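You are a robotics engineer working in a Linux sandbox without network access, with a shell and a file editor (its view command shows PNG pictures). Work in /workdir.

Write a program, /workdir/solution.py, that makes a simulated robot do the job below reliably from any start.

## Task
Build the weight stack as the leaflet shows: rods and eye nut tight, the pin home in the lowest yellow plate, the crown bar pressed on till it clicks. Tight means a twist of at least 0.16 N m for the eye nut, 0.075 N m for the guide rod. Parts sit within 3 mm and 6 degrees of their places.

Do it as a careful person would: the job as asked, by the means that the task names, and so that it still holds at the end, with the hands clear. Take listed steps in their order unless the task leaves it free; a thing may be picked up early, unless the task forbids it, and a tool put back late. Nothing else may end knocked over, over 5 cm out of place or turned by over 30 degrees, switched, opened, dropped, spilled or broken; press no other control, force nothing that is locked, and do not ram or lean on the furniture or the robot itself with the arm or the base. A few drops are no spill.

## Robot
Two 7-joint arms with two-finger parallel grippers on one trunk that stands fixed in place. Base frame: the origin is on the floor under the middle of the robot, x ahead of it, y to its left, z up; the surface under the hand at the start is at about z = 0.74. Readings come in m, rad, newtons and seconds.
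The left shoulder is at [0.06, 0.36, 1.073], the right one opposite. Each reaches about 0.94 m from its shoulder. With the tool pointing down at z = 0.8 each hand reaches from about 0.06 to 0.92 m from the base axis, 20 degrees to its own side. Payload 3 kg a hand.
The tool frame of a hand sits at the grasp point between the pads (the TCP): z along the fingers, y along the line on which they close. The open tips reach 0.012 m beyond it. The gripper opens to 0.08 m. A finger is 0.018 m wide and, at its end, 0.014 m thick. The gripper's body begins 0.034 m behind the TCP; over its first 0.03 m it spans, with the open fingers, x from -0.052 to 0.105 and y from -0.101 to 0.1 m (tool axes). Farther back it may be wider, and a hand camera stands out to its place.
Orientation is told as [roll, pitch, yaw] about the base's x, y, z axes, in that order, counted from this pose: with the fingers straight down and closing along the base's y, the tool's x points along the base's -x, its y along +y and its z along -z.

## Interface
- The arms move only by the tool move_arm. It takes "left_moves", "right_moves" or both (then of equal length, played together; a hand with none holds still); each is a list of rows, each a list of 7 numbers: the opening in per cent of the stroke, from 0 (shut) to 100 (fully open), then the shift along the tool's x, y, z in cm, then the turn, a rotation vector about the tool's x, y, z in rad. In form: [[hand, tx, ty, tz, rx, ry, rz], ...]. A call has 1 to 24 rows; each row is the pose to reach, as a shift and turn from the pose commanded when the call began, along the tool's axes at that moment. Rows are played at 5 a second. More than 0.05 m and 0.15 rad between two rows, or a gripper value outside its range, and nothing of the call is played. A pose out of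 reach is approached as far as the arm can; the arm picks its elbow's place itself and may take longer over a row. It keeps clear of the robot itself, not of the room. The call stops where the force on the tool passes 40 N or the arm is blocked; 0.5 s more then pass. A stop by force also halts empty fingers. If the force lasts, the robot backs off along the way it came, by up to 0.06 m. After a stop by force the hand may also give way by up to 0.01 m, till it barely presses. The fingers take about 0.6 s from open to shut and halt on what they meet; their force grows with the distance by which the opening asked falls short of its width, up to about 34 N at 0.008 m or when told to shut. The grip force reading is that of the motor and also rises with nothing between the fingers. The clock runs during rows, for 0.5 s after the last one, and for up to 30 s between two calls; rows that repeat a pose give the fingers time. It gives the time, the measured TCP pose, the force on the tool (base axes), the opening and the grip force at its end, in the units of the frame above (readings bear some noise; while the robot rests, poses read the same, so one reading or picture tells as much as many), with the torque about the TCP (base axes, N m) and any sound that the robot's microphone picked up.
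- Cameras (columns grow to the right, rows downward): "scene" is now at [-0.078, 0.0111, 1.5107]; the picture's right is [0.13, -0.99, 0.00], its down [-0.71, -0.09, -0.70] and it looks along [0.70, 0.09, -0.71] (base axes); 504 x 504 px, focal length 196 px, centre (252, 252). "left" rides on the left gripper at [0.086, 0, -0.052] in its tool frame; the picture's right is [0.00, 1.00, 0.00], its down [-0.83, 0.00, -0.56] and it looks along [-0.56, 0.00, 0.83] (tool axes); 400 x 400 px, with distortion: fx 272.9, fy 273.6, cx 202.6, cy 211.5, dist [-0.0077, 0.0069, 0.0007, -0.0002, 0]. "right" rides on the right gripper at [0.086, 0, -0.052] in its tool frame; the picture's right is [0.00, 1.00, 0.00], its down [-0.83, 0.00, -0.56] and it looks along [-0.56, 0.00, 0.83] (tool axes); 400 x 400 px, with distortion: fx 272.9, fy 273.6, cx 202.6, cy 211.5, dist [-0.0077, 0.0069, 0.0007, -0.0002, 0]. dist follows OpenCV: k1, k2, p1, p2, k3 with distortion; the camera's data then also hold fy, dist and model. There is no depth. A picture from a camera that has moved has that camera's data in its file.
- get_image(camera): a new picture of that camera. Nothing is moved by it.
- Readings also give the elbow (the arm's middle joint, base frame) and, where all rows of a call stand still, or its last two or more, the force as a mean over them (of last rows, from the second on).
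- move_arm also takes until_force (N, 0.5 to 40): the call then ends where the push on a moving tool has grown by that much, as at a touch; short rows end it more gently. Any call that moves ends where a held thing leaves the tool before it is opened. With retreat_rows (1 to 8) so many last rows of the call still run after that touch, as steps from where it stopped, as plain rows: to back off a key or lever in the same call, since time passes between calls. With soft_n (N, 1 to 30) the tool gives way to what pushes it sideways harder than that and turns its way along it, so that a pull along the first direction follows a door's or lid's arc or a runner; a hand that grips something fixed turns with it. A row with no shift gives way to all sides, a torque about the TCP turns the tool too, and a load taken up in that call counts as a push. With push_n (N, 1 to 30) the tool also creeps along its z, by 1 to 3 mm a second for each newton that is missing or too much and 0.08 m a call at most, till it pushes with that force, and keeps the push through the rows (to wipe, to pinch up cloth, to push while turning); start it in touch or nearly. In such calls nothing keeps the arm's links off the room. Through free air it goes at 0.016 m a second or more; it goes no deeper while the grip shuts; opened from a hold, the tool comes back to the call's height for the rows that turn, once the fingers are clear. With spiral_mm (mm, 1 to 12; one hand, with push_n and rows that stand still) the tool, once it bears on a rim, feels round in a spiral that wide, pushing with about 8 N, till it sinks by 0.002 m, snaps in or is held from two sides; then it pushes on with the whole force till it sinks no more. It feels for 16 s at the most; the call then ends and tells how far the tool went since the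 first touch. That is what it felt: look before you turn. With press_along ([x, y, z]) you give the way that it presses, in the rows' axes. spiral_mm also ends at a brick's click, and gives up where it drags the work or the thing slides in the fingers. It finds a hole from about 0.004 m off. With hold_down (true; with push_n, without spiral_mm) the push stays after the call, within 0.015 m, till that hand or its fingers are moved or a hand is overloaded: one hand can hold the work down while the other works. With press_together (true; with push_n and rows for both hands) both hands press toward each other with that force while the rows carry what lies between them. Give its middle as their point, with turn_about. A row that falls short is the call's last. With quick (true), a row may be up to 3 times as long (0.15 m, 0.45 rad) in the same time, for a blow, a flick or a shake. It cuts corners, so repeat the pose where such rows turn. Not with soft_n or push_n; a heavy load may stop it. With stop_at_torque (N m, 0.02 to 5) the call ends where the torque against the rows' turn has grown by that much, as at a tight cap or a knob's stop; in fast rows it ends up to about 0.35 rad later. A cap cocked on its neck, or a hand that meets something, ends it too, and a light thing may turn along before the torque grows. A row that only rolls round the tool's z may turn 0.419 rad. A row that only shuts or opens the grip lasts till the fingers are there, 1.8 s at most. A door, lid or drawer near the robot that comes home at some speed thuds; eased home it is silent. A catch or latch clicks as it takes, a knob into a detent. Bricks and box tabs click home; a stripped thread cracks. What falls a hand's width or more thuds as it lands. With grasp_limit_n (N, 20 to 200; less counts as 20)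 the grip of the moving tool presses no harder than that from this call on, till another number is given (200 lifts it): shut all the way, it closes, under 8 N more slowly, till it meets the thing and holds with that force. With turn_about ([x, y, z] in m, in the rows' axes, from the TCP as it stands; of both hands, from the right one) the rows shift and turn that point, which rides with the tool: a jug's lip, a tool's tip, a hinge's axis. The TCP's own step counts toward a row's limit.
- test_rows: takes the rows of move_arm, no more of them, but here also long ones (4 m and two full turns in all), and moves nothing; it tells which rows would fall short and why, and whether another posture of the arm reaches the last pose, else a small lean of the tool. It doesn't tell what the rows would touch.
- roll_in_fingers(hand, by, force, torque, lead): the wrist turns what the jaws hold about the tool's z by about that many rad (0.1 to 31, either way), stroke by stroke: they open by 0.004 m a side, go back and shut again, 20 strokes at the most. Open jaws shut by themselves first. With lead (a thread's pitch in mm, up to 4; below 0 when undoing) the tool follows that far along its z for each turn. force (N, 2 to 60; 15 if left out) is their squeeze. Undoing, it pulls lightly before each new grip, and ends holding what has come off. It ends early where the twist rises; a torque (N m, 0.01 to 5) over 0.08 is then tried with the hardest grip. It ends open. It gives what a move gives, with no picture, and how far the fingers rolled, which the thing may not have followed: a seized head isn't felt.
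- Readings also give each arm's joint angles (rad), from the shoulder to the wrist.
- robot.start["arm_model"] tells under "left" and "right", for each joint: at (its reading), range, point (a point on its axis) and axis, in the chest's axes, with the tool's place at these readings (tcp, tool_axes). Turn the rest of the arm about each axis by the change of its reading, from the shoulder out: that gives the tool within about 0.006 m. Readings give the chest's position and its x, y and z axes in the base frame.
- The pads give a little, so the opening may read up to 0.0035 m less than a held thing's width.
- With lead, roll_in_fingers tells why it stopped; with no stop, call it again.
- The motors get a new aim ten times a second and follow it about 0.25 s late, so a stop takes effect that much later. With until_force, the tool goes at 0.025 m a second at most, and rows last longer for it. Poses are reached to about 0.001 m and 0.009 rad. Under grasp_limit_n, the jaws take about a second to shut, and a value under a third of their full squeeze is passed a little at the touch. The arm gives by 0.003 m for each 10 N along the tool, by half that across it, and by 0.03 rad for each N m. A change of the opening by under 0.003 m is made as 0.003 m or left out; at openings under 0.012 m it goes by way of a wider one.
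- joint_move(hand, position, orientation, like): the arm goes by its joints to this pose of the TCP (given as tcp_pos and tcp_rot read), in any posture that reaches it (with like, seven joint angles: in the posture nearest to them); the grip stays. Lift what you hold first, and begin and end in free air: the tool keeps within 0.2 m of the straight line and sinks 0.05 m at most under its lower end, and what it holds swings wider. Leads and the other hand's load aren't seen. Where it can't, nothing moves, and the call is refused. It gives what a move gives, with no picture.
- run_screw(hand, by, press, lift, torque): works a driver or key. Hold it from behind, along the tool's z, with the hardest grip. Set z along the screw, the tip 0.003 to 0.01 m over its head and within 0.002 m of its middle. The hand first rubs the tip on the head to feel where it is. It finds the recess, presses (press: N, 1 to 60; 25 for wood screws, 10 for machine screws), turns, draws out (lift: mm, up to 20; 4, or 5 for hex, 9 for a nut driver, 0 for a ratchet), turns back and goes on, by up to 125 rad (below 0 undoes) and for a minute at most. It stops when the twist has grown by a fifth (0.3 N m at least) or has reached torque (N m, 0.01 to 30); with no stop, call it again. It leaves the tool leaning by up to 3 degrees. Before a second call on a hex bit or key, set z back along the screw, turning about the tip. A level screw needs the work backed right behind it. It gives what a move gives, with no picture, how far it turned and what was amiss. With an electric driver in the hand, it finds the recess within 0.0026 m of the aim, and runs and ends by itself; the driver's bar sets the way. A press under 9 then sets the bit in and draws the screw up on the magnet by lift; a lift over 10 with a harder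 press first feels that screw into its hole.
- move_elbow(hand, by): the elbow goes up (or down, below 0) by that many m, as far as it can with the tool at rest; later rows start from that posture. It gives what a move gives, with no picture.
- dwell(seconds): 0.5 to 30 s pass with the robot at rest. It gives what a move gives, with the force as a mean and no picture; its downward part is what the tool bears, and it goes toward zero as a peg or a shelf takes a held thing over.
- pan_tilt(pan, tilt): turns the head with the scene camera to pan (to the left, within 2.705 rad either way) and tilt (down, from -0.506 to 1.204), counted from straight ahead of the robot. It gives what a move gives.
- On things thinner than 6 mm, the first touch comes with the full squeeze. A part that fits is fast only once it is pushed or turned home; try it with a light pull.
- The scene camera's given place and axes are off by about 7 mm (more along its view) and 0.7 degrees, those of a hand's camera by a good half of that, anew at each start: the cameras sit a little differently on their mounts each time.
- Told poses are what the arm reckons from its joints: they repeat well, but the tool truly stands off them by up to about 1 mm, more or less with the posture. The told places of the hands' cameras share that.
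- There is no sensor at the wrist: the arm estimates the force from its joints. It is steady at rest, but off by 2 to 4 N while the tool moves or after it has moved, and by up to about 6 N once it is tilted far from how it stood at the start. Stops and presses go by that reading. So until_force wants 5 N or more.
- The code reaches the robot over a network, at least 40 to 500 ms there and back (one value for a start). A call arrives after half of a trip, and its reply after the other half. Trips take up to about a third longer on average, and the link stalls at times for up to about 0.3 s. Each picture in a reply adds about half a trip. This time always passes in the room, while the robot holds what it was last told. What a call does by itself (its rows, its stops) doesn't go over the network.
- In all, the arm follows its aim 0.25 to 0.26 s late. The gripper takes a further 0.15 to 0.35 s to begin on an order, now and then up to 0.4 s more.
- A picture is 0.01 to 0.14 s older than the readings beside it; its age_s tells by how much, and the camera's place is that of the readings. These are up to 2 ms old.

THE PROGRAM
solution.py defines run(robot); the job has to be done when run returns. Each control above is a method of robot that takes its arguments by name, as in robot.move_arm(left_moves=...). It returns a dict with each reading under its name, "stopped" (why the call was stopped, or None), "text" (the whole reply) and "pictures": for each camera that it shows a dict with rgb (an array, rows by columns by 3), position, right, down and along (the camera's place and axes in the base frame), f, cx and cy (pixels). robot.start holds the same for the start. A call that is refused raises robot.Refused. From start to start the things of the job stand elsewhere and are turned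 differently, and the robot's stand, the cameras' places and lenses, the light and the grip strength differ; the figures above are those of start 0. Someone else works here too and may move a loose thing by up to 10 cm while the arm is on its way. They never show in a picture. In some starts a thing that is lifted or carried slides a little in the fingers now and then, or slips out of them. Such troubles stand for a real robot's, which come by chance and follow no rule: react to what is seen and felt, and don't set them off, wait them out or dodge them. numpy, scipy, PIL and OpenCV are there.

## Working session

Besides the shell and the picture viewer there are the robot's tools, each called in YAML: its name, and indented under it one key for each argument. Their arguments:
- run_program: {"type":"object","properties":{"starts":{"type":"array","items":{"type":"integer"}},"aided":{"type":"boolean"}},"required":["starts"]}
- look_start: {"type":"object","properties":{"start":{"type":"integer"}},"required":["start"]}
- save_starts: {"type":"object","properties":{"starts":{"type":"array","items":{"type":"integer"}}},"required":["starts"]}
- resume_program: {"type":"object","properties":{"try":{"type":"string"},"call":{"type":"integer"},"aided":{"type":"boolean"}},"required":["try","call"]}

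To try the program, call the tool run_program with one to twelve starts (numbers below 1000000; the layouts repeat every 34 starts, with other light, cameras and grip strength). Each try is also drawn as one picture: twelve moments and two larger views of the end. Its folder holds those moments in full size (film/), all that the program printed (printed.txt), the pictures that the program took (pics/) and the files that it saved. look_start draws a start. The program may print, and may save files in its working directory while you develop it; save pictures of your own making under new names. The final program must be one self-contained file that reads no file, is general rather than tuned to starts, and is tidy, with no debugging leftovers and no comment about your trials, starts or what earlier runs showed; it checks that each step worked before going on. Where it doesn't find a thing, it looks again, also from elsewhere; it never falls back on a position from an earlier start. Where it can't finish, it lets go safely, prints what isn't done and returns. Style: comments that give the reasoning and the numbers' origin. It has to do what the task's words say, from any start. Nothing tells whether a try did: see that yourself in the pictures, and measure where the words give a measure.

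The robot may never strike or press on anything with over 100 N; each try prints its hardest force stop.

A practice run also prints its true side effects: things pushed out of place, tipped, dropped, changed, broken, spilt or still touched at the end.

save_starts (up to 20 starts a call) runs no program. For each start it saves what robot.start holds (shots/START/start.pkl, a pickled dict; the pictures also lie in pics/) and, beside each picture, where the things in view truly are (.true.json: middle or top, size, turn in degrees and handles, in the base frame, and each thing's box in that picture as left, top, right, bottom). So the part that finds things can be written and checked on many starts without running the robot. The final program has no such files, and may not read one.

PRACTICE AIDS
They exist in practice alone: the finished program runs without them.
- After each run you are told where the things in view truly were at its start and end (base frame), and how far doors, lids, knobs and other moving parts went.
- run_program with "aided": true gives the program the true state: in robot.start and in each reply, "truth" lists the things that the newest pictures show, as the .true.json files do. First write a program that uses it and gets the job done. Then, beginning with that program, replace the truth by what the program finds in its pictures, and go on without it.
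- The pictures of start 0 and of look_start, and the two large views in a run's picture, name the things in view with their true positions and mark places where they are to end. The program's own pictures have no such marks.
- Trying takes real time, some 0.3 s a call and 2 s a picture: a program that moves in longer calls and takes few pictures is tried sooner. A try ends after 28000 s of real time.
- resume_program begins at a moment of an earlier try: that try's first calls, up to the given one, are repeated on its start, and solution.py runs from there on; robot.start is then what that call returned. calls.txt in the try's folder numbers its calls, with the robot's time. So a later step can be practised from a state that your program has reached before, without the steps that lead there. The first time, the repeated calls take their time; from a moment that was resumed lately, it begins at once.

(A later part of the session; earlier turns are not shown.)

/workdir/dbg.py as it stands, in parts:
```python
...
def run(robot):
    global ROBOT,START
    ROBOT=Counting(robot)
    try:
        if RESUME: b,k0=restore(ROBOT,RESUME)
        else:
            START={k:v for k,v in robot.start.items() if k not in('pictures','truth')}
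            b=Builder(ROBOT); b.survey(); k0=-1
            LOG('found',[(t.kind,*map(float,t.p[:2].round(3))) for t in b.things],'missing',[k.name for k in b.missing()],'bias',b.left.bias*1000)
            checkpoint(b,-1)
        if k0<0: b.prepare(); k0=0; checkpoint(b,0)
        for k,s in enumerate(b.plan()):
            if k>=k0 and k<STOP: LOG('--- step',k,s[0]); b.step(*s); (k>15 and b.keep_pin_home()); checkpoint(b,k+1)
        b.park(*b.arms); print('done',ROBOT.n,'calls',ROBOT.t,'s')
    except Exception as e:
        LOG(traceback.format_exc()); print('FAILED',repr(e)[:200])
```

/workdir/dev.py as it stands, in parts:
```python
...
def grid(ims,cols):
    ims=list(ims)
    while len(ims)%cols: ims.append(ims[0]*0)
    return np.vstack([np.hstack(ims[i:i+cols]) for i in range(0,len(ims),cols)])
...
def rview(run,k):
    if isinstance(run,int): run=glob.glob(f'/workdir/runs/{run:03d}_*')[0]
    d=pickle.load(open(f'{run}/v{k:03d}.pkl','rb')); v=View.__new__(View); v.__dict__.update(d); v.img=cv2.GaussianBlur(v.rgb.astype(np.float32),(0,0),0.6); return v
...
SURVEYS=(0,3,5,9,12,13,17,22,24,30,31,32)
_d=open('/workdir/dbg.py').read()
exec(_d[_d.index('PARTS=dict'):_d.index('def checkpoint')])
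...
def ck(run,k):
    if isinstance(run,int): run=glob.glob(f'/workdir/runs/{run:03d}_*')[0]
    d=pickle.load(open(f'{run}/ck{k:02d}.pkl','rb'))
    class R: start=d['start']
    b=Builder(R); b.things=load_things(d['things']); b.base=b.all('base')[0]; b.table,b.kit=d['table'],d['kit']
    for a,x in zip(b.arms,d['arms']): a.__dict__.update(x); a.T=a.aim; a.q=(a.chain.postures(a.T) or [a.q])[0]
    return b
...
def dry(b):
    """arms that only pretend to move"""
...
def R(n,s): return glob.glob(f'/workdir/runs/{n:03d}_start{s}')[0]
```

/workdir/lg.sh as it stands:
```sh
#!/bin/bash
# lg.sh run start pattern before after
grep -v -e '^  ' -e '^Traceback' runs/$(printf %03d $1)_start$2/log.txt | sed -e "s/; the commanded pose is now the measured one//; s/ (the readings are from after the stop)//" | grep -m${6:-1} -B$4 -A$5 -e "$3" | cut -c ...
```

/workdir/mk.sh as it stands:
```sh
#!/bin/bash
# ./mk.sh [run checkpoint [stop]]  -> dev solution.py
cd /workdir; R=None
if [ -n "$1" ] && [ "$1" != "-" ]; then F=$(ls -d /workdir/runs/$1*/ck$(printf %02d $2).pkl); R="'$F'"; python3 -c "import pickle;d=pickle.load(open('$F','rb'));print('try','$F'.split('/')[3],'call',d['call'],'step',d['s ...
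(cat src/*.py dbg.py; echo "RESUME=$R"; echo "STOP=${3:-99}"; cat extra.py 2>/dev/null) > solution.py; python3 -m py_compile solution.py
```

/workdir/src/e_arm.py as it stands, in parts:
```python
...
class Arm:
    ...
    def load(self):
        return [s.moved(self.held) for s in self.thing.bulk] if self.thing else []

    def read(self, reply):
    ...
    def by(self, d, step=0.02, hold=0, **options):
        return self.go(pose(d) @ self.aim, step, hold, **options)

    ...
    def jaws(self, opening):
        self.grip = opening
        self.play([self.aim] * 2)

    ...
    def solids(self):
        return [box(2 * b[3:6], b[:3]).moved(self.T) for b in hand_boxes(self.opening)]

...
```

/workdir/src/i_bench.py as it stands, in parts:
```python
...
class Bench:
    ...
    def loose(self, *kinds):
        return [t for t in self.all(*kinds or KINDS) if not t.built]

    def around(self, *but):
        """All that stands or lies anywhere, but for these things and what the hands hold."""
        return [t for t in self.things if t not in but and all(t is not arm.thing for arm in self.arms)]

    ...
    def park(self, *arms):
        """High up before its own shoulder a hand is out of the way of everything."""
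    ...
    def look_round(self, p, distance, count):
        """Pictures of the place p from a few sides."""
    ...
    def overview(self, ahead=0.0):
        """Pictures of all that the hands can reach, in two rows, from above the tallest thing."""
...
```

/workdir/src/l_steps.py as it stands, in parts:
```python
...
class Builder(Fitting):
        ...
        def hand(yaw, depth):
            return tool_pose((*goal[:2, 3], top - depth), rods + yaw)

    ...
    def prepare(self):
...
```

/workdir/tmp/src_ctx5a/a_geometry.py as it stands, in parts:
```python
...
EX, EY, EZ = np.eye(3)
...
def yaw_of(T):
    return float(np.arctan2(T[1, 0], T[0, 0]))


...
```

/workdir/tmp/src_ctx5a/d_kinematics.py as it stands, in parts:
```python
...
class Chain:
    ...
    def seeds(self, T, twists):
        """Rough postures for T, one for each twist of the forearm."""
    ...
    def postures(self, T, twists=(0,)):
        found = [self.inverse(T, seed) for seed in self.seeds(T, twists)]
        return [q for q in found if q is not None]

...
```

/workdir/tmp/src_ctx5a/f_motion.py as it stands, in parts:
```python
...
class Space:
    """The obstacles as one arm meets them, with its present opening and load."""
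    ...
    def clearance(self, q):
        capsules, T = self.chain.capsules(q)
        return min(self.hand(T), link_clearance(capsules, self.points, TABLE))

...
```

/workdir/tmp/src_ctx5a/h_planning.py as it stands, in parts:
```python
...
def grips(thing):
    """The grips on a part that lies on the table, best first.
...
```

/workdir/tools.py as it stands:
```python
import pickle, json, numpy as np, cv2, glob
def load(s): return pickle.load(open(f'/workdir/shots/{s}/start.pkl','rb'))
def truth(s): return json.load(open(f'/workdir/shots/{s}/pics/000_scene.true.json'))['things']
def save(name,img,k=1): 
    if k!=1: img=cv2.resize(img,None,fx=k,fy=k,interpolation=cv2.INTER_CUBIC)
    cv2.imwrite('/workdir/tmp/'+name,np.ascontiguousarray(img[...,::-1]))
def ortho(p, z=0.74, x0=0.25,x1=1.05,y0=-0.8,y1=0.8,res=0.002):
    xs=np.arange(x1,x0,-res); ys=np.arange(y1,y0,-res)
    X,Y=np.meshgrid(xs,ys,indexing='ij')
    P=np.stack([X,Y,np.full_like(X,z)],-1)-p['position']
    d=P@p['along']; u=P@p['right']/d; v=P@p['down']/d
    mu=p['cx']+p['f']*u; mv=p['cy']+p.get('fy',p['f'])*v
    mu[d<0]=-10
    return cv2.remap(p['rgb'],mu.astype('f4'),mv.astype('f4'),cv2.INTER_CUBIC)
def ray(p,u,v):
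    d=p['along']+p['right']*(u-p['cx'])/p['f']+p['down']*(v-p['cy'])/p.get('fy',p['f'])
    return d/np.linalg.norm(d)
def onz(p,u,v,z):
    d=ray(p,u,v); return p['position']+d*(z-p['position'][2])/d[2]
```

View /workdir/tmp/a.png

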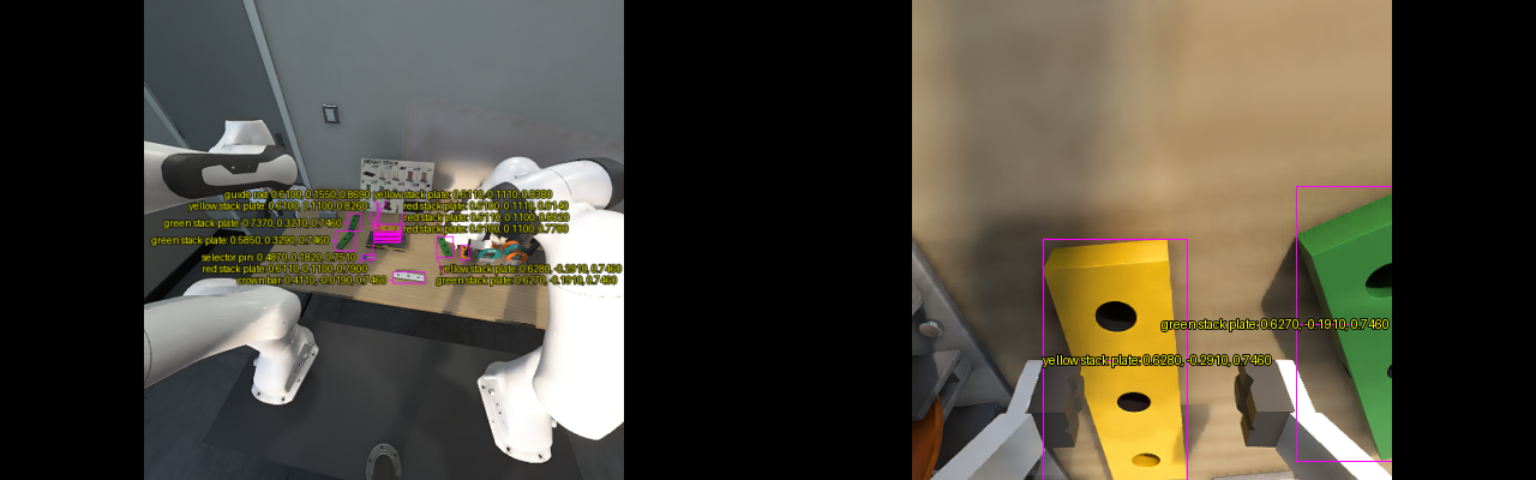

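```bash
cd /workdir && cat > tmp/q5.py <<'E'
exec(open('/workdir/dev.py').read())
b=dry(ck(R(35,8),6)); print(b.table)
for t in b.things:
    if t.kind in('clutter',): print(t.kind,t.p,t.part.solids[0].half*2,round(yaw_of(t.T),2))
    elif t.built: print(t.kind,t.p)
b=dry(ck(R(35,10),11)); b.park(*b.arms)
t=b.loose('yellow')[1]
for g in [g for g in grips(t) if g.fitting][:4]:
    sp=Space(b.left,b.around(),0.048); qs=b.left.chain.postures(g.T)
    print(g.T[:3,0],sp.hand(g.T),qs,[sp.clearance(q) for q in qs],list(b.left.chain.seeds(g.T,(0,))))
print(b.left.chain.low,b.left.chain.high)
E
python3 tmp/q5.py;  echo == 2; ./lg.sh 35 2 'bad hold nut' 8 12; echo == 4; ./lg.sh 35 4 'bad hold nut' 8 8; echo == 21;  ./lg.sh 35 21 'bad hold nut' 6 4; echo == 7; ./lg.sh 35 7 'TROUBLE pin' 8 3;
```

```text
(np.float64(0.285), np.float64(1.074), np.float64(-0.72), np.float64(0.687))
rod [0.6099 0.0651 0.9905]
rod [0.6096 0.1551 0.9905]
buffer [0.6099 0.0651 0.7655]
buffer [0.6096 0.1551 0.7655]
clutter [0.9555 0.1095 0.74  ] [0.1   0.433 0.31 ] 0.0
clutter [ 0.951  -0.6285  0.74  ] [0.1   0.145 0.31 ] 0.0
clutter [ 0.6165 -0.6405  0.74  ] [0.123 0.123 0.115] 0.0
clutter [ 0.6405 -0.384   0.74  ] [0.189 0.084 0.115] 0.0
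clutter [ 0.6405 -0.504   0.74  ] [0.189 0.084 0.115] 0.0
[ 0.4459 -0.8951  0.    ] 0.0025000000000000577 [] [] [array([ 0.1184, -0.2471,  0.    ,  2.5883,  0.    ,  0.9   ,  1.8769])]
[-0.4459  0.8951  0.    ] 0.0025000000000000577 [array([ 0.1187,  0.3523, -0.    ,  2.737 ,  0.    ,  0.0522, -0.9905])] [0.0029019774088850925] [array([ 0.1184, -0.2471,  0.    ,  2.5883,  0.    ,  0.9   , -0.993 ])]
[ 0.4409 -0.885   0.1494] 0.0024999999999999467 [array([0.1139, 0.3757, 0.1542, 2.6481, 1.1905, 0.0609, 1.1001])] [0.0025818472819402194] [array([ 0.0467, -0.2856,  0.    ,  2.6332,  0.    ,  0.9   ,  1.8769])]
[ 0.4409 -0.885  -0.1494] 0.0024999999999999467 [] [] [array([ 0.1839, -0.2043,  0.    ,  2.5384,  0.    ,  0.9   ,  1.8769])]
[-2.8623 -1.7279 -2.8623  0.1047 -2.8623 -0.576  -3.6477] [2.8623 1.7279 2.8623 3.0369 2.8623 3.1241 2.0769]
== 2
[744 1671s v123] pin push [ 0.2199 -0.1094 -0.2283] [-2.4 -1.6 -0.7]
[745 1673s v123]    !! move_arm stopped in row 5 (left hand): touch
[745 1673s v123] pin push [ 0.52  -0.209 -0.228] [-3.2 -1.5  0.4]
[749 1678s v124] anchor 0.8 110 [-0.974 -0.647 -0.212] [-0.0003  0.0005  0.0156] [0.1388 0.0941 0.203 ]
[749 1678s v124] locate pin 1 25 [ 1.2  0.6 -1.7] [ 0.     -0.0408 -0.0061] [0.469 0.383 0.332] 1
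[751 1680s v124] === checkpoint 18 call 751 cpu 73 q3 -0.278 -0.045
[751 1680s v124] --- step 16 nut
[758 1694s v127] confirm nut 0.54066867 [-0.546 -0.133 -0.576]
[762 1701s v127] bad hold nut left 0.0221 31.9 [0.481 0.054 0.756]
[762 1701s v127] TROUBLE nut the left hand does not hold the nut as it should
[777 1756s v131]    !! move_elbow left hand out of reach, approached as far as the arm can: row 1
[777 1756s v131] elbow left -0.1022 0.279 [ 0.0005 -0.      0.0002]
[779 1760s v132] confirm nut 0.630022 [-0.296  0.642 -0.702]
[783 1766s v132] drag nut right [0.475 0.05  0.752] [0.325 0.199 0.753] 0 [ 0.  0. -1.]
[785 1770s v132]    !! move_arm stopped in row 3 (right hand): touch
[791 1789s v132]    !! move_elbow right hand out of reach, approached as far as the arm can: row 1
[791 1789s v132] elbow right -0.1377 -0.253 [0.0018 0.0008 0.0006]
[801 1805s v137] confirm nut 0.58255935 [-1.344  0.121 -1.271]
[807 1819s v137]    !! move_arm left hand out of reach, approached as far as the arm can: row 5 (row 5: joint 6 at its end (1 is at the shoulder); short by 0.016 m and 0.087 rad)
[807 1819s v137] TROUBLE nut left arm: a pose was out of reach
[813 1836s v137] put aside nut [0.405 0.1   0.75 ] -3.608e-18 0.0004996
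== 4
[714 1860s v108] pin push [-1.6 -0.1 -0. ] [-2.1 -2.2  2.1]
[718 1866s v109] anchor 0.7458 118 [ 1.06   0.547 -0.232] [ 0.0007 -0.0006  0.0019] [0.1531 0.0955 0.2196]
[718 1866s v109] locate pin 1 26 [-0.837  0.154 -0.729] [ 0.     -0.0363 -0.0024] [0.494 0.385 0.342] 1
[720 1868s v109] === checkpoint 18 call 720 cpu 45 q3 -0.284 -0.272
[720 1868s v109] --- step 16 nut
[722 1874s v109]    !! move_elbow left hand out of reach, approached as far as the arm can: row 1
[722 1874s v109] elbow left 0.1257 -0.164 [-0.0015  0.0005 -0.0005]
[728 1884s v112] confirm nut 0.55652916 [-0.439  0.355 -0.336]
[731 1892s v112] bad hold nut right 0.0222 24 [ 0.787 -0.303  0.758]
[731 1892s v112] TROUBLE nut the right hand does not hold the nut as it should
[741 1939s v115] confirm buffer 0.8968 [0.2209 0.033  0.    ]
[750 1958s v115] put aside buffer [ 0.655 -0.2    0.747] 0.7854 0.0004995
[754 1996s v116] confirm buffer 0.9516 [0.0832 0.0986 0.    ]
[760 2010s v116] put aside buffer [ 0.655 -0.2    0.747] -1.015e-17 0.0007019
[764 2045s v117] confirm buffer 0.9839 [ 0.198 -0.451  0.   ]
[771 2058s v117] put aside buffer [ 0.655 -0.2    0.747] -1.015e-17 9.865e-05
[775 2093s v118] confirm buffer 0.9565 [0.039 0.305 0.   ]
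== 21
[78 118s v28] put aside red [0.538 0.15  0.746] 0.7854 0.0002
[86 130s v31] confirm pin 0.7033 [0.301 0.379 0.   ]
[93 143s v31] put aside pin [0.488 0.05  0.75 ] 2.421e-17 0.0003
[97 150s v31]    !! move_elbow left hand out of reach, approached as far as the arm can: row 1
[97 150s v31] elbow left 0.08847 -0.18 [ 0.0001 -0.0001  0.0003]
[104 168s v34] confirm nut 0.57000023 [ 0.1306 -0.0487 -0.1073]
[108 176s v34] bad hold nut left 0.0222 40.2 [ 0.77  -0.029  0.756]
[108 176s v34] TROUBLE the left hand does not hold the nut as it should
[123 205s v39] confirm nut 0.60548466 [-1.9  0.3  1.9]
[128 213s v39] TROUBLE no place to lay down the nut
[130 222s v39] TROUBLE no place to lay down the nut
== 7
[661 1557s v109] locate head 0.9677 62 [ 0.2  0.7 -1.5] [-0.0003  0.0085 -0.0003] [0.316 0.066 0.337] 0.9677
[663 1560s v109] === checkpoint 17 call 663 cpu 36 q3 0.023 0.042
[663 1560s v109] --- step 15 pin
[667 1574s v110] confirm pin 0.8704 [ 0.3 -1.5  0. ]
[678 1597s v111] anchor 0.4512 82 [0.277 0.161 0.67 ] [-0.0001 -0.0001  0.0049] [0.2844 0.1144 0.0827]
[678 1597s v111] regard pin 1 17 [ 1.287  1.336 -0.869] [0.0012 0.0026 0.0063] [1.114 0.107 1.052] [0.0097 0.0287 0.0074]
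[685 1607s v112] anchor 0.569 116 [-0.705 -0.306  0.392] [0.0007 0.0002 0.0015] [0.227  0.0777 0.0586]
[685 1607s v112] hanging 0.2885 [0.742 0.076 0.151] [-0.0008 -0.2176  0.1167]
[685 1607s v112] TROUBLE pin the pin is not seen in its hole
[690 1614s v113] anchor 0.8319 119 [-0.085  -0.1062 -0.1029] [ 0.0017 -0.0004  0.0023] [0.154  0.0855 0.2162]
[690 1614s v113] locate pin 0.5769 52 [-27.9  -0.2  -2.2] [-0.0001 -0.0387  0.0054] [0.378 0.394 0.367] 0.381
[692 1618s v114] anchor 0.8362 116 [ 0.0505 -0.1299 -0.1475] [0.0016 0.0011 0.0003] [0.1606 0.0978 0.2541]
```

```bash
cd /workdir && grep -h "move_arm.*out of reach" runs/035_start*/log.txt | cut -c1-220; echo == 22; ./lg.sh 35 22 '--- step 16' 0 75 | grep -v -e elbow -e anchor -e ': touch' | cut -c1-170; echo == 31; ./lg.sh 35 31 'TROUBLE left' 5 2;  ./lg.sh 35 31 'passed its' 3 1; ./lg.sh 35 31 'step 13' 0 30 | grep -v -e elbow -e anchor; grep -h -B2 "stack is not seen" runs/035_start*/log.txt | grep anchor | cut -c1-150
```

```text
[807 1819s v137]    !! move_arm left hand out of reach, approached as far as the arm can: row 5 (row 5: joint 6 at its end (1 is at the shoulder); short by 0.016 m and 0.087 rad)
[1027 2951s v172]    !! move_arm right hand out of reach, approached as far as the arm can: row 8 (row 8: joint 7 at its end (1 is at the shoulder); short by 0.0 m and 0.052 rad) | stops so far: 1, the hardest at 40 N
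[1032 2959s v172]    !! move_arm right hand out of reach, approached as far as the arm can: row 2 (row 2: joint 7 at its end (1 is at the shoulder); short by 0.01 m and 0.0 rad) | stops so far: 1, the hardest at 40 N
[119 226s v36]    !! move_arm left hand out of reach, approached as far as the arm can: row 6 (row 6: the arm is stretched; short by 0.0 m and 0.0 rad)
== 22
[896 2512s v153] --- step 16 nut
[898 2547s v154] confirm buffer 0.8839 [0.484 0.171 0.   ]
[904 2559s v154]    !! move_arm stops so far: 1, the hardest at 40 N | stopped in row 2 (right hand): the held thing left the tool
[904 2559s v154] TROUBLE nut right arm: stopped in row 2 (right hand): the held thing left the tool
[910 2597s v155] confirm buffer 0.9113 [-0.283 -0.998  0.   ]
[914 2606s v155]    !! move_arm stops so far: 1, the hardest at 40 N | stopped in row 2 (right hand): the held thing left the tool
[914 2606s v155] TROUBLE nut right arm: stopped in row 2 (right hand): the held thing left the tool
[920 2644s v156] confirm buffer 0.879 [ 0.008 -1.056  0.   ]
[926 2658s v156] put aside buffer [ 0.687 -0.175  0.747] 0 -0.0001
[935 2710s v159] confirm nut 0.5788066 [ 0.  -1.5 -1.8]
[936 2713s v159] drag nut right [ 0.845 -0.297  0.751] [ 0.74  -0.146  0.753] 0 [ 0.123  0.086 -0.989]
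[953 2760s v164] confirm nut 0.56758404 [-0.377 -0.     0.468]
[965 2791s v165] pass 0.6545 [-0.6 -0.4 -1.9] [ 0.0227  0.0055 -0.0023]
[983 2833s v167] regard nut 0.6667 66 [-3.3  0.7 -1. ] [-0.0276  0.1237 -0.0111] [0.347 0.205 0.162] [0.0059 0.0103 0.0086]
[989 2848s v167] touch nut [ 0.457  0.244 -0.461] [-0.1 -2.3  1.2]
[990 2852s v167] nut turned [0.4 0.4 8.8] [ 1.1 -5.   4.9]
[991 2854s v167] TROUBLE nut the nut's thread has not caught
[997 2873s v167] put aside nut [ 0.487 -0.025  0.747] 0.7854 0.001116
[1007 2896s v170] confirm nut 0.5112871 [-0.   4.5 -1.6]
[1018 2920s v172] regard nut 0.7069 58 [-5.2 -0.3 -2. ] [-0.0175  0.0895 -0.0108] [0.36  0.223 0.157] [0.0058 0.0104 0.0087]
[1024 2935s v172] touch nut [0.9 0.2 1.5] [ 0.5 -1.2 -1.8]
[1025 2947s v172]    !! move_arm the right tool went since the first touch: [0.0, -0.0052, -0.0036] | stops so far: 1, the hardest at 40 N | stopped in row 2 (right hand)
[1026 2948s v172] touch nut [ 0.3 -4.6 -2.2] [-0.3 -0.4 -1.8]
[1027 2951s v172]    !! move_arm right hand out of reach, approached as far as the arm can: row 8 (row 8: joint 7 at its end (1 is at the shoulder); short by 0.0 m and 0.
[1027 2951s v172] TROUBLE nut right arm: a pose was out of reach
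[1032 2959s v172]    !! move_arm right hand out of reach, approached as far as the arm can: row 2 (row 2: joint 7 at its end (1 is at the shoulder); short by 0.01 m and 0
[1032 2959s v172] TROUBLE nut right arm: a pose was out of reach
[1044 2988s v175] confirm nut 0.03719412 [  -3.8   -2.1 -173.8]
[1152 3180s v224] Traceback (most recent call last):
<run_path>.Hopeless: no nut can be found

== 31
[103 199s v33] put aside red [0.513 0.2   0.746] 1.15e-18 0.0005
[112 215s v36] confirm crown 0.9211 [0.852 0.743 0.   ]
[116 220s v36] drag crown left [0.842 0.026 0.746] [ 0.827 -0.034  0.746] 0 [ 0.4   -0.171 -0.9  ]
[118 224s v36]    !! move_arm stopped in row 7 (left hand): touch
[119 226s v36]    !! move_arm left hand out of reach, approached as far as the arm can: row 6 (row 6: the arm is stretched; short by 0.0 m and 0.0 rad)
[120 227s v36] TROUBLE left arm: a pose was out of reach
[130 245s v39] confirm crown 0.4124 [-0.409  0.541  0.   ]
[141 272s v43]    !! move_elbow right hand out of reach, approached as far as the arm can: row 1
[362 962s v82] === checkpoint 7 call 362 cpu 85 q3 0.15 -0.044
[362 962s v82] --- step 5 red
[365 971s v83] confirm red 1 [0.304 0.402 0.   ]
[371 979s v83]    !! move_arm stops so far: 1, the hardest at 40 N | stopped in row 1 (right hand): the force on the tool passed its limit at 40 N
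[371 979s v83] TROUBLE red right arm: stopped in row 1 (right hand): the force on the tool passed its limit at 40 N
[658 1499s v118] --- step 13 green
[665 1521s v120] fixture head 0.7455 0.7578 [-0.569  0.271  1.1  ] [-0.0071  0.0016  0.0009]
[671 1534s v120]    !! move_arm heard: thud | stops so far: 1, the hardest at 40 N | stopped in row 11 (right hand): the held thing left the tool
[671 1534s v120] TROUBLE green right arm: stopped in row 11 (right hand): the held thing left the tool
[681 1560s v123] confirm green 0.9646 [ 0.061 -0.431  0.   ]
[682 1561s v123] drag green right [ 0.921 -0.357  0.746] [ 0.929 -0.482  0.746] 0 [ 0.381  0.21  -0.9  ]
[684 1566s v123]    !! move_arm stops so far: 1, the hardest at 40 N | stopped in row 6 (right hand): touch
[796 1724s v173] Traceback (most recent call last):
<run_path>.Hopeless: no green can be found

[377 987s v74] anchor 0 0 [0. 0. 0.] [0. 0. 0.] [inf inf inf]
[304 1140s v57] anchor 0.4427 131 [-0.514 -1.135  0.552] [-0.0004  0.0073  0.0022] [0.091 0.152 0.355]
[553 1734s v94] anchor 0.4409 93 [-1.394 -0.695 -1.041] [-0.0019 -0.0015 -0.0016] [0.447 0.079 0.604]
[733 2149s v117] anchor 0.3828 128 [-0.463 -0.077 -0.519] [ 0.0008 -0.0002  0.0091] [0.0893 0.2878 0.1891]
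```

```bash
cd /workdir && ./lg.sh 35 22 'passed its' 6 12 | grep -v elbow | cut -c1-170; echo; ./lg.sh 35 2 'stack is not' 4 4; python3 - <<'E'
exec(open('/workdir/dev.py').read())
ims=[]
for s,k in((2,73),(2,74),(22,56),(22,57),(22,94),(22,117),(7,111),(7,112),(22,166),(22,167),(22,171),(22,172)):
    v=rview(R(35,s),k); im=np.ascontiguousarray(v.rgb[::-1,::-1]); cv2.putText(im,f'{s}:{k}{v.side[0]}',(3,16),0,.6,(255,0,0),2); ims.append(im)
save('a.png',grid(ims,4))
E
```

```text
[419 1429s v75] drag red left [0.891 0.465 0.746] [0.846 0.51  0.746] 0 [ 0.293  0.037 -0.955]
[420 1432s v75]    !! move_arm stopped in row 10 (left hand): touch
[434 1467s v80] confirm red 0.8665 [ 0.1311 -0.2386  0.    ]
[444 1491s v80]    !! move_arm stopped in row 10 (left hand): touch
[444 1491s v80] put aside red [0.587 0.5   0.746] -0.7854 -0.000242
[448 1497s v81] confirm red 0.9781 [-6.3  6.5  0. ]
[454 1508s v81]    !! move_arm stops so far: 1, the hardest at 40 N | stopped in row 3 (left hand): the force on the tool passed its limit at 40 N
[454 1508s v81] TROUBLE red left arm: stopped in row 3 (left hand): the force on the tool passed its limit at 40 N
[459 1518s v81]    !! move_arm stops so far: 1, the hardest at 40 N | stopped in row 9 (left hand): touch
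[463 1530s v81]    !! move_arm stops so far: 1, the hardest at 40 N | stopped in row 9 (left hand): touch
[465 1533s v81]    !! move_arm stops so far: 1, the hardest at 40 N | stopped in row 3 (left hand): the held thing left the tool
[465 1533s v81] TROUBLE red left arm: stopped in row 3 (left hand): the held thing left the tool
[475 1554s v84] confirm red 0.9562 [ 0.431 -0.869  0.   ]
[485 1576s v86] anchor 0.8235 85 [-0.408 -0.666  1.108] [0.0001 0.0015 0.0096] [0.1022 0.0712 0.2848]
[485 1576s v86] regard red 0.9217 115 [ 3.  -0.1  0.9] [-0.0017 -0.0019  0.009 ] [0.0339 0.045  0.044 ] [0.0056 0.0009 0.0007]
[491 1587s v86]    !! move_arm stops so far: 1, the hardest at 40 N | stopped in row 8 (left hand): touch
[491 1587s v86] caught red [ 0.0001 -0.0001  0.0236] [-0.4 -0.3 -2.7]
[492 1598s v86]    !! move_arm the left tool went since the first touch: [-0.0017, 0.0004, -0.0481] | stops so far: 1, the hardest at 40 N | stopped in row 2 (left hand):
[496 1610s v86] helper grip 0.0362 39.9 [-0.2  0.4 -1. ]

[361 959s v71] === checkpoint 9 call 361 cpu 55 q3 0.079 -0.07
[361 959s v71] --- step 7 red
[365 970s v72] confirm red 0.9683 [ 0.219 -1.287  0.   ]
[377 987s v74] anchor 0 0 [0. 0. 0.] [0. 0. 0.] [inf inf inf]
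[377 987s v74] TROUBLE red the stack is not seen where it stood
[381 996s v74]    !! move_arm stopped in row 10 (left hand): touch
[381 996s v74] put aside red [0.58  0.375 0.746] -7.824e-17 0.0002003
[386 1007s v75] confirm red 1 [ 2.6 -0.7  0. ]
[397 1022s v77] anchor 0.75 80 [-1.6 -0.2  1.1] [0.0002 0.0003 0.0018] [0.448 0.081 0.471]
```

View /workdir/tmp/a.png

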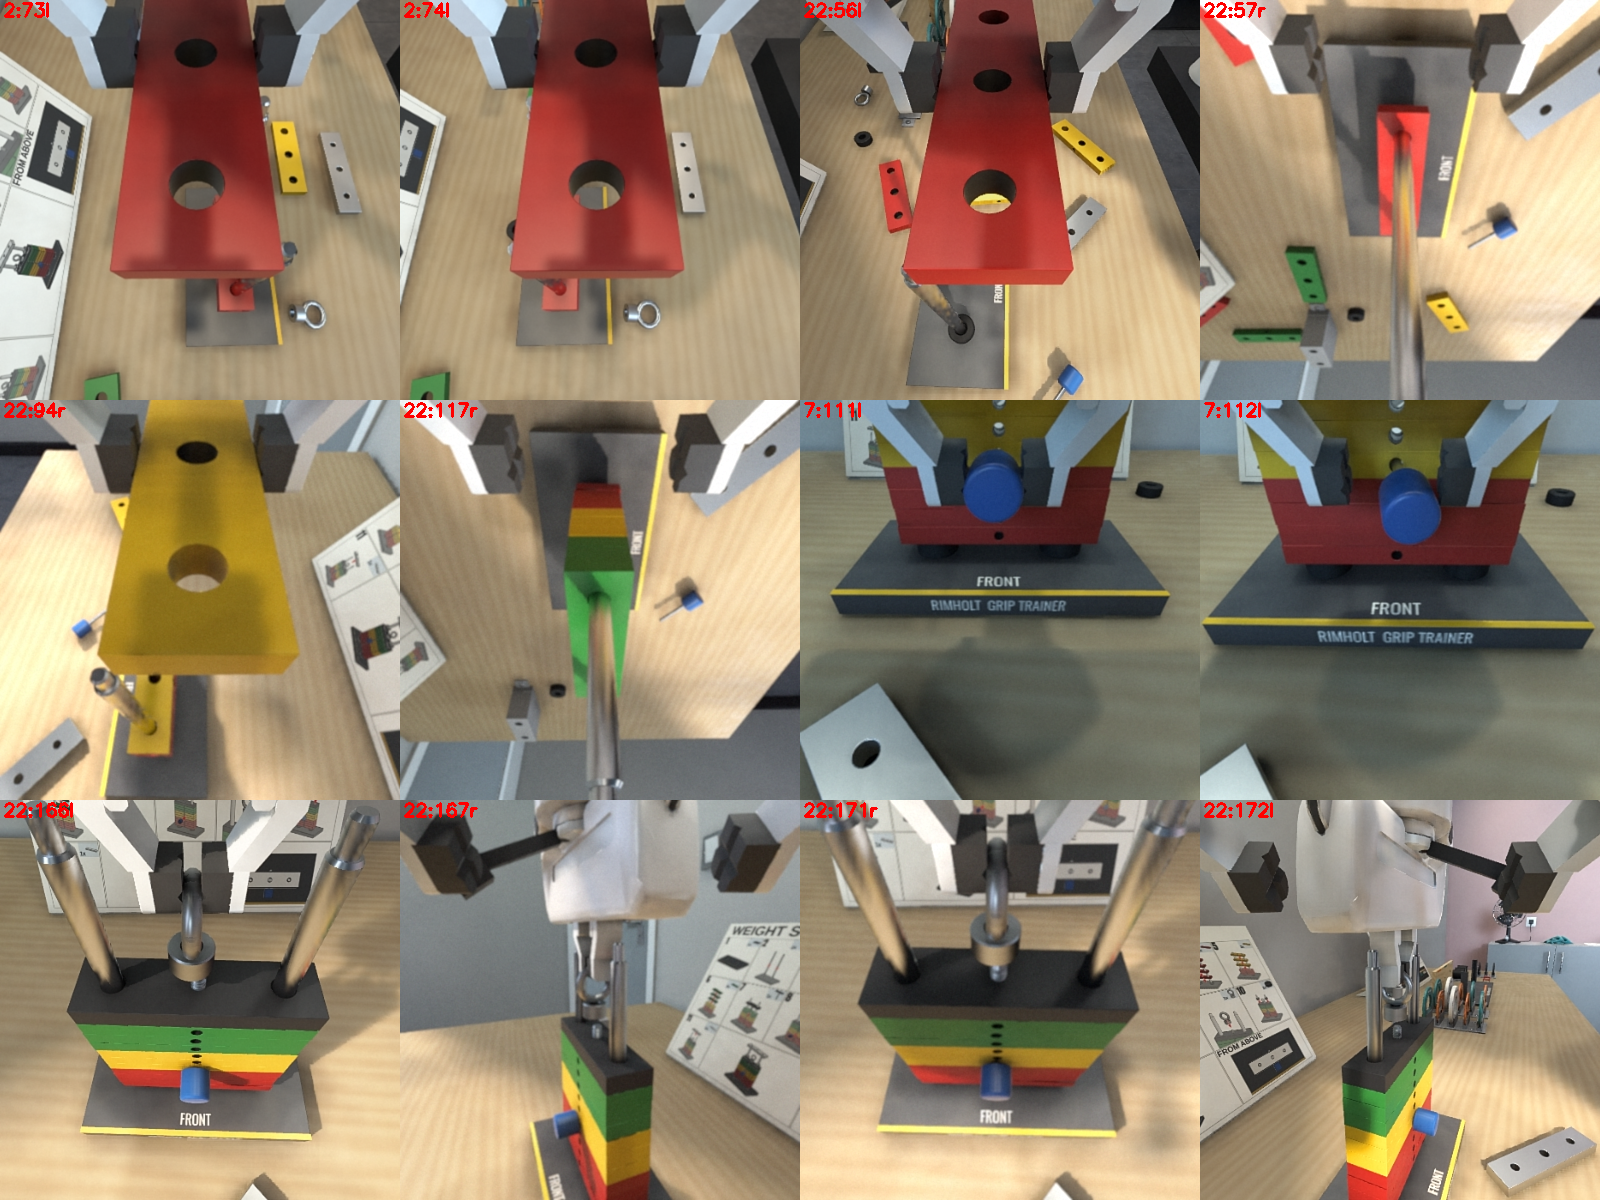

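```bash
cd /workdir && sed -n '326,331p' runs/035_start8/calls.txt | tr '\n' ';'; echo; sed -n '364,372p' runs/035_start31/calls.txt | tr '\n' ';'; echo; sed -n '447,455p' runs/035_start22/calls.txt| tr '\n' ';'; echo; sed -n '160,169p' runs/035_start30/calls.txt | tr '\n' ';'; echo; sed -n '664,672p' runs/035_start31/calls.txt | tr '\n' ';';  python3 - <<'E'
exec(open('/workdir/dev.py').read())
ims=[]
for s,k in((30,40),(30,42),(30,43),(0,44),(0,45),(0,41),(8,61),(31,83)):
    v=rview(R(35,s),k); im=np.ascontiguousarray(v.rgb[::-1,::-1]); cv2.putText(im,f'{s}:{k}{v.side[0]}',(3,16),0,.6,(255,0,0),2); ims.append(im)
for s in(30,31):
    im=cv2.imread(sorted(glob.glob(R(35,s)+'/film/*'))[-1])[:,:,::-1]; ims.append(np.ascontiguousarray(im[:,120:520]))
for k in(121,122):
    v=rview(R(35,31),k); im=np.ascontiguousarray(v.rgb[::-1,::-1]); ims.append(im)
save('a.png',grid(ims,4))
E
```

```text
326 877.2 s move_arm;327 877.4 s get_image;328 878.9 s move_arm;329 881.7 s move_arm;330 882.9 s move_arm;331 883.8 s move_arm;
364 970.7 s move_arm;365 970.7 s get_image;366 972.0 s move_arm;367 973.2 s move_arm;368 974.3 s move_arm;369 975.5 s move_arm;370 978.0 s move_arm;371 979.1 s move_arm;372 979.9 s move_arm;
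447 1496.6 s move_arm;448 1497.1 s get_image;449 1499.0 s move_arm;450 1500.5 s move_arm;451 1502.1 s move_arm;452 1505.1 s move_arm;453 1506.9 s move_arm;454 1508.3 s move_arm;455 1509.9 s move_arm;
160 435.1 s get_image;161 437.0 s move_arm;162 439.0 s move_arm;163 440.3 s move_arm;164 441.5 s move_arm;165 444.1 s move_arm;166 445.6 s move_arm;167 447.0 s move_arm;168 448.9 s move_arm;169 449.8 s move_arm;
664 1521.3 s move_arm;665 1521.3 s get_image;666 1523.2 s move_arm;667 1524.4 s move_arm;668 1526.9 s move_arm;669 1528.8 s move_arm;670 1530.9 s move_arm;671 1534.0 s move_arm;672 1534.7 s move_arm;
```

View /workdir/tmp/a.png

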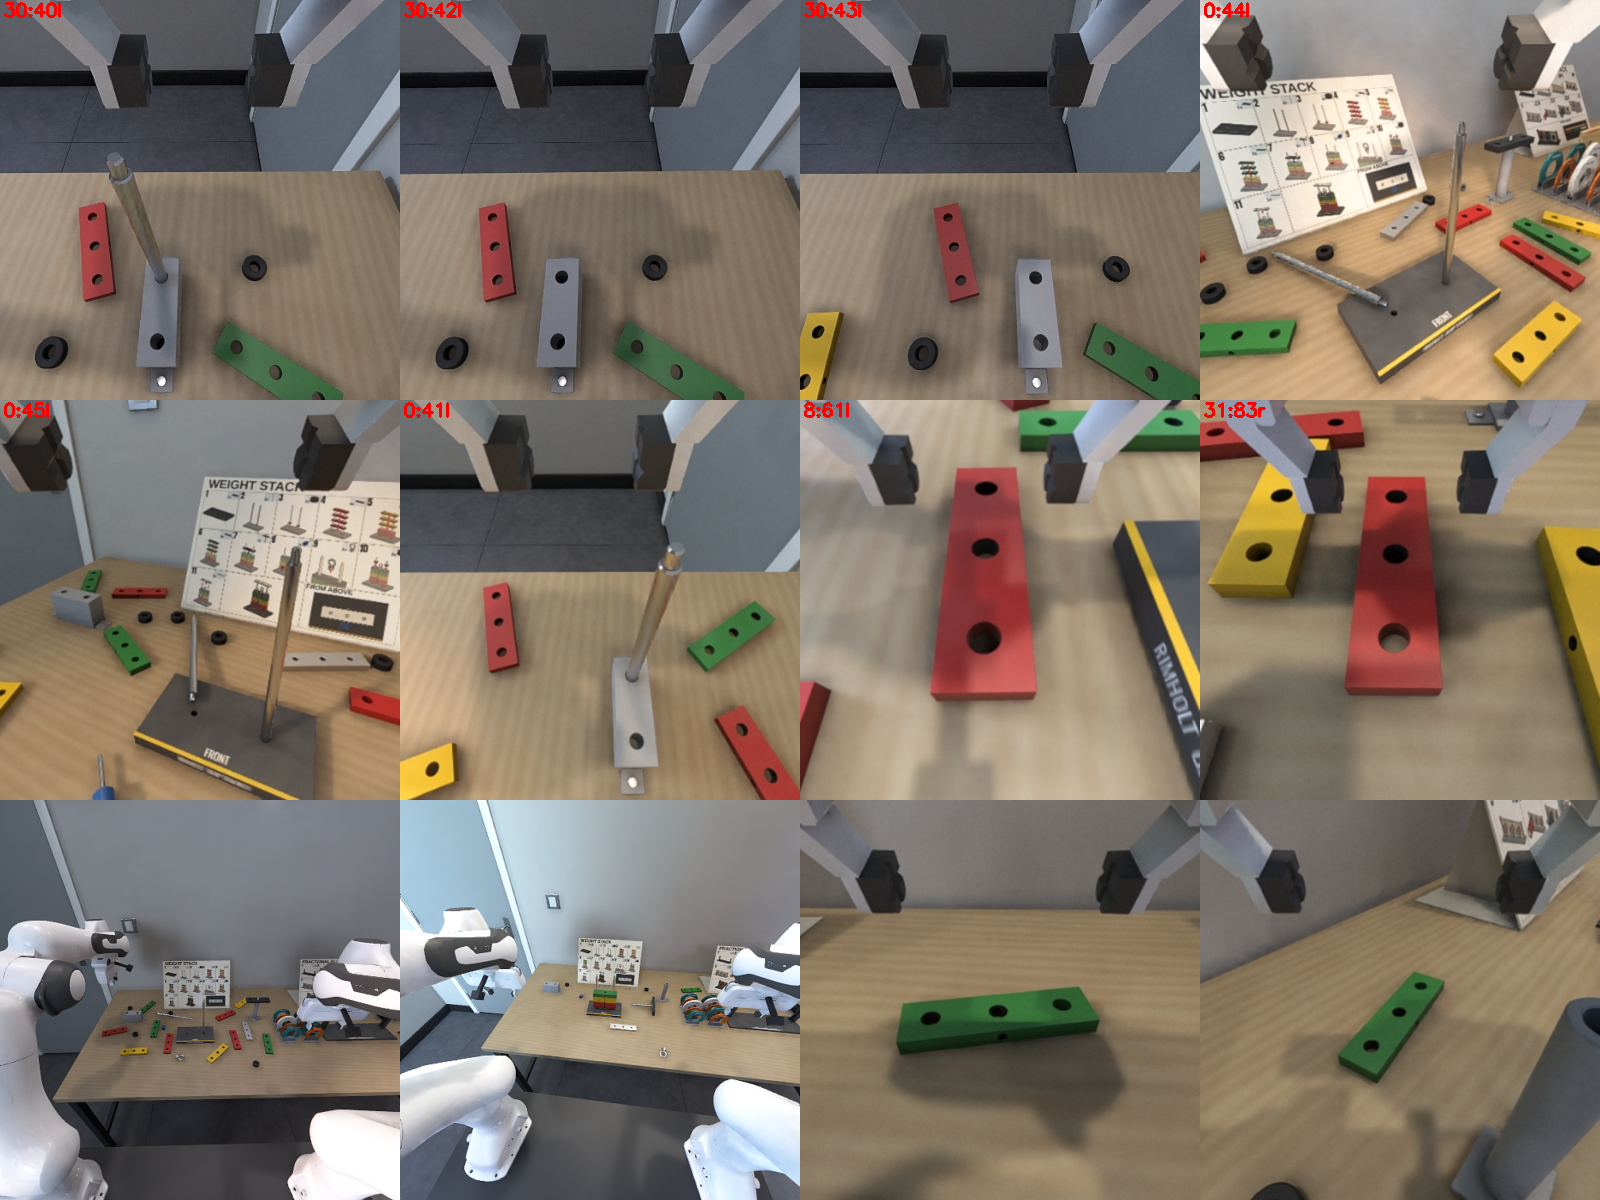

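```bash
cd /workdir && ls -l --time-style=full-iso runs/035_start22/{ck01,ck10,ck18}.pkl runs/035_start22/log.txt runs/035_start0/log.txt runs/035_start31/log.txt runs/035_start4/log.txt | cut -c24-; cat sim.py; python3 - <<'E'
import json,glob
d=json.load(open(glob.glob('/workdir/shots/8/pics/*scene*.true.json')[0])) if glob.glob('/workdir/shots/8/pics/*scene*.true.json') else None
print(glob.glob('/workdir/shots/8/*'), glob.glob('/workdir/shots/8/*/*')[:8])
E
```

```text
t  4949 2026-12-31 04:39:36.367118860 +0000 runs/035_start0/log.txt
t 11024 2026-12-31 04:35:28.347797118 +0000 runs/035_start22/ck01.pkl
t 11022 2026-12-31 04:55:01.500946242 +0000 runs/035_start22/ck10.pkl
t 11022 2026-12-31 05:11:38.502508646 +0000 runs/035_start22/ck18.pkl
t 31577 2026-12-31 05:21:41.523211152 +0000 runs/035_start22/log.txt
t 17287 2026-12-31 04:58:35.719160502 +0000 runs/035_start31/log.txt
t 22680 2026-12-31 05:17:42.863202429 +0000 runs/035_start4/log.txt
exec(open('/workdir/dev.py').read())
class FakeArm:
    def __init__(s,st,side):
        s.side=side; s.sign=1 if side=='left' else -1; s.chain=Chain(st,side); s.opening=s.grip=.08; s.load=[]
        s.q=s.chain.postures(tool_pose((.38,s.sign*.42,1.08)))[0]; s.T=s.chain.forward(s.q)[0]
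def layout(s):
    st=load(s); T=[]
    for c in('scene','left','right'): T+=json.load(open(f'/workdir/shots/{s}/pics/000_{c}.true.json'))['things']
    T=list({(x['name'],tuple(x['centre'])):x for x in T}.values()); h=np.array(tr_of(T,'head')[0]['centre']); b=h+(-.135,.355,0)
    W0,tb=pickle.load(open('/workdir/tmp/w0.pkl','rb')); d=shift(b[0]-.61,b[1]-.11)
    P=dict(base=BASE,head=HEAD,stand=STAND,holder=HOLDER,rod=ROD)
    W=[Thing(k,P.get(k) or Clutter([Solid(*x) for x in so]),d@t) for k,t,so in W0 if k not in KINDS]
    if s in SURVEYS: W+=[Thing(k,KINDS[k].part,t) for k,t,so in pickle.load(open(f'/workdir/tmp/w{s}.pkl','rb'))[0] if k in KINDS]
    else:
        for k in('red','yellow','green','buffer','pin'):
            for x in tr_of(T,k):
                t=flat(*x['centre'],np.radians(x['yaw']))
                if k=='pin': t=t@turn(z=np.pi/2)@shift(x=-.02)
                W.append(Thing(k,KINDS[k].part,t))
    return [FakeArm(st,'left'),FakeArm(st,'right')],W,np.array(tb)+np.repeat(d[:2,3],2)
def plan_view(W,k=1,mark=()):
    im=np.zeros((310*k,510*k,3),'u1')
    col=dict(red=(255,60,60),yellow=(255,255,0),green=(0,255,0),clutter=(255,0,255),nut=(0,255,255),pin=(80,80,255))
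    for t in W:
        for so in t.solids():
            c=(apply(so.T,CORNERS*so.half)[:,:2]-AREA[::2])/CELL*k; h=cv2.convexHull(c[:,::-1].round().astype('i4'))
            cv2.polylines(im,[h],True,col.get(t.kind,(255,160,0)),1)
            if t in mark: cv2.fillConvexPoly(im,h,(255,255,255))
    return np.ascontiguousarray(im[::-1,::-1])
['/workdir/shots/8/start.pkl', '/workdir/shots/8/pics'] ['/workdir/shots/8/pics/000_scene.png', '/workdir/shots/8/pics/000_left.json', '/workdir/shots/8/pics/000_left.png', '/workdir/shots/8/pics/000_scene.json', '/workdir/shots/8/pics/000_scene.true.json', '/workdir/shots/8/pics/000_right.true.json', '/workdir/shots/8/pics/000_right.png', '/workdir/shots/8/pics/000_left.true.json']
```

```bash
cd /workdir
python3 - <<'E'
p='/workdir/dbg.py'; s=open(p).read()
s=s.replace("        if k0<0: b.prepare()","        if 'exp' in globals():\n            for a in b.arms: a.aim=a.T; a.grip=a.opening\n            k0=exp(b)\n        if k0<0: b.prepare()")
open(p,'w').write(s)
E
cat > extra.py <<'E'
def exp(b):
    b.things.remove(b.loose('rod')[0])
    b.left.jaws(0.08); b.left.by(0.08*EZ)
    b.overview()
    p=np.array([.729,.207,.757]); d=np.array([np.sin(np.radians(77)),np.cos(np.radians(77)),0])
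    b.look_round(p,0.3,3)
    for e in(-1,1):
        b.look_round(p+e*0.115*d,0.14,2)
    return 99
E
./mk.sh 035_start0 3
```

```text
try 035_start0 call 140 step 1
```

resume_program:
  try: "035_start0"
  call: 166

```text
start 0: the program ran to its end; ended at 508 s after 55 calls; force stops 0; side effects: none; picture: runs/036_start0/film.png
truly, at the start (base frame, m): red stack plate middle [0.884, 0.419, 0.746], turned 112.0 degrees; red stack plate middle [0.566, -0.106, 0.746], turned -3.0 degrees; red stack plate middle [0.573, 0.593, 0.746], turned 106.0 degrees; red stack plate middle [0.725, -0.1, 0.746], turned -91.0 degrees; yellow stack plate middle [0.602, -0.044, 0.746], turned 2.0 degrees; yellow stack plate middle [0.497, 0.41, 0.746], turned -160.0 degrees; yellow stack plate middle [0.574, -0.264, 0.746], turned -159.0 degrees; green stack plate middle [0.892, 0.577, 0.746], turned 33.0 degrees; green stack plate middle [0.587, -0.176, 0.746], turned -3.0 degrees; green stack plate middle [0.696, 0.326, 0.746], turned 58.0 degrees; head plate middle [0.745, -0.245, 0.82], turned -90.0 degrees; selector pin middle [0.72, 0.197, 0.751], turned -70.0 degrees; rubber buffer middle [0.82, 0.283, 0.747], turned 45.0 degrees; rubber buffer middle [0.786, 0.181, 0.747], turned -82.0 degrees; rubber buffer middle [0.794, 0.346, 0.747], turned -66.0 degrees; rubber buffer middle [0.825, -0.088, 0.747], turned -178.0 degrees
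truly, at the end (base frame, m): red stack plate middle [0.884, 0.419, 0.746], turned 112.0 degrees; red stack plate middle [0.566, -0.106, 0.746], turned -3.0 degrees; red stack plate middle [0.573, 0.593, 0.746], turned 106.0 degrees; red stack plate middle [0.725, -0.1, 0.746], turned -91.0 degrees; yellow stack plate middle [0.487, 0.025, 0.746], turned 90.0 degrees; yellow stack plate middle [0.497, 0.41, 0.746], turned -160.0 degrees; yellow stack plate middle [0.574, -0.264, 0.746], turned -159.0 degrees; green stack plate middle [0.892, 0.577, 0.746], turned 33.0 degrees; green stack plate middle [0.587, -0.176, 0.746], turned -3.0 degrees; green stack plate middle [0.696, 0.326, 0.746], turned 58.0 degrees; head plate middle [0.745, -0.245, 0.82], turned -90.0 degrees; selector pin middle [0.501, 0.213, 0.751], turned -45.0 degrees; rubber buffer middle [0.82, 0.283, 0.747], turned 45.0 degrees; rubber buffer middle [0.786, 0.181, 0.747], turned -82.0 degrees; rubber buffer middle [0.825, -0.088, 0.747], turned -178.0 degrees; eye nut middle [0.84, -0.196, 0.748], turned 84.0 degrees
done 195 calls 507.7 s
```

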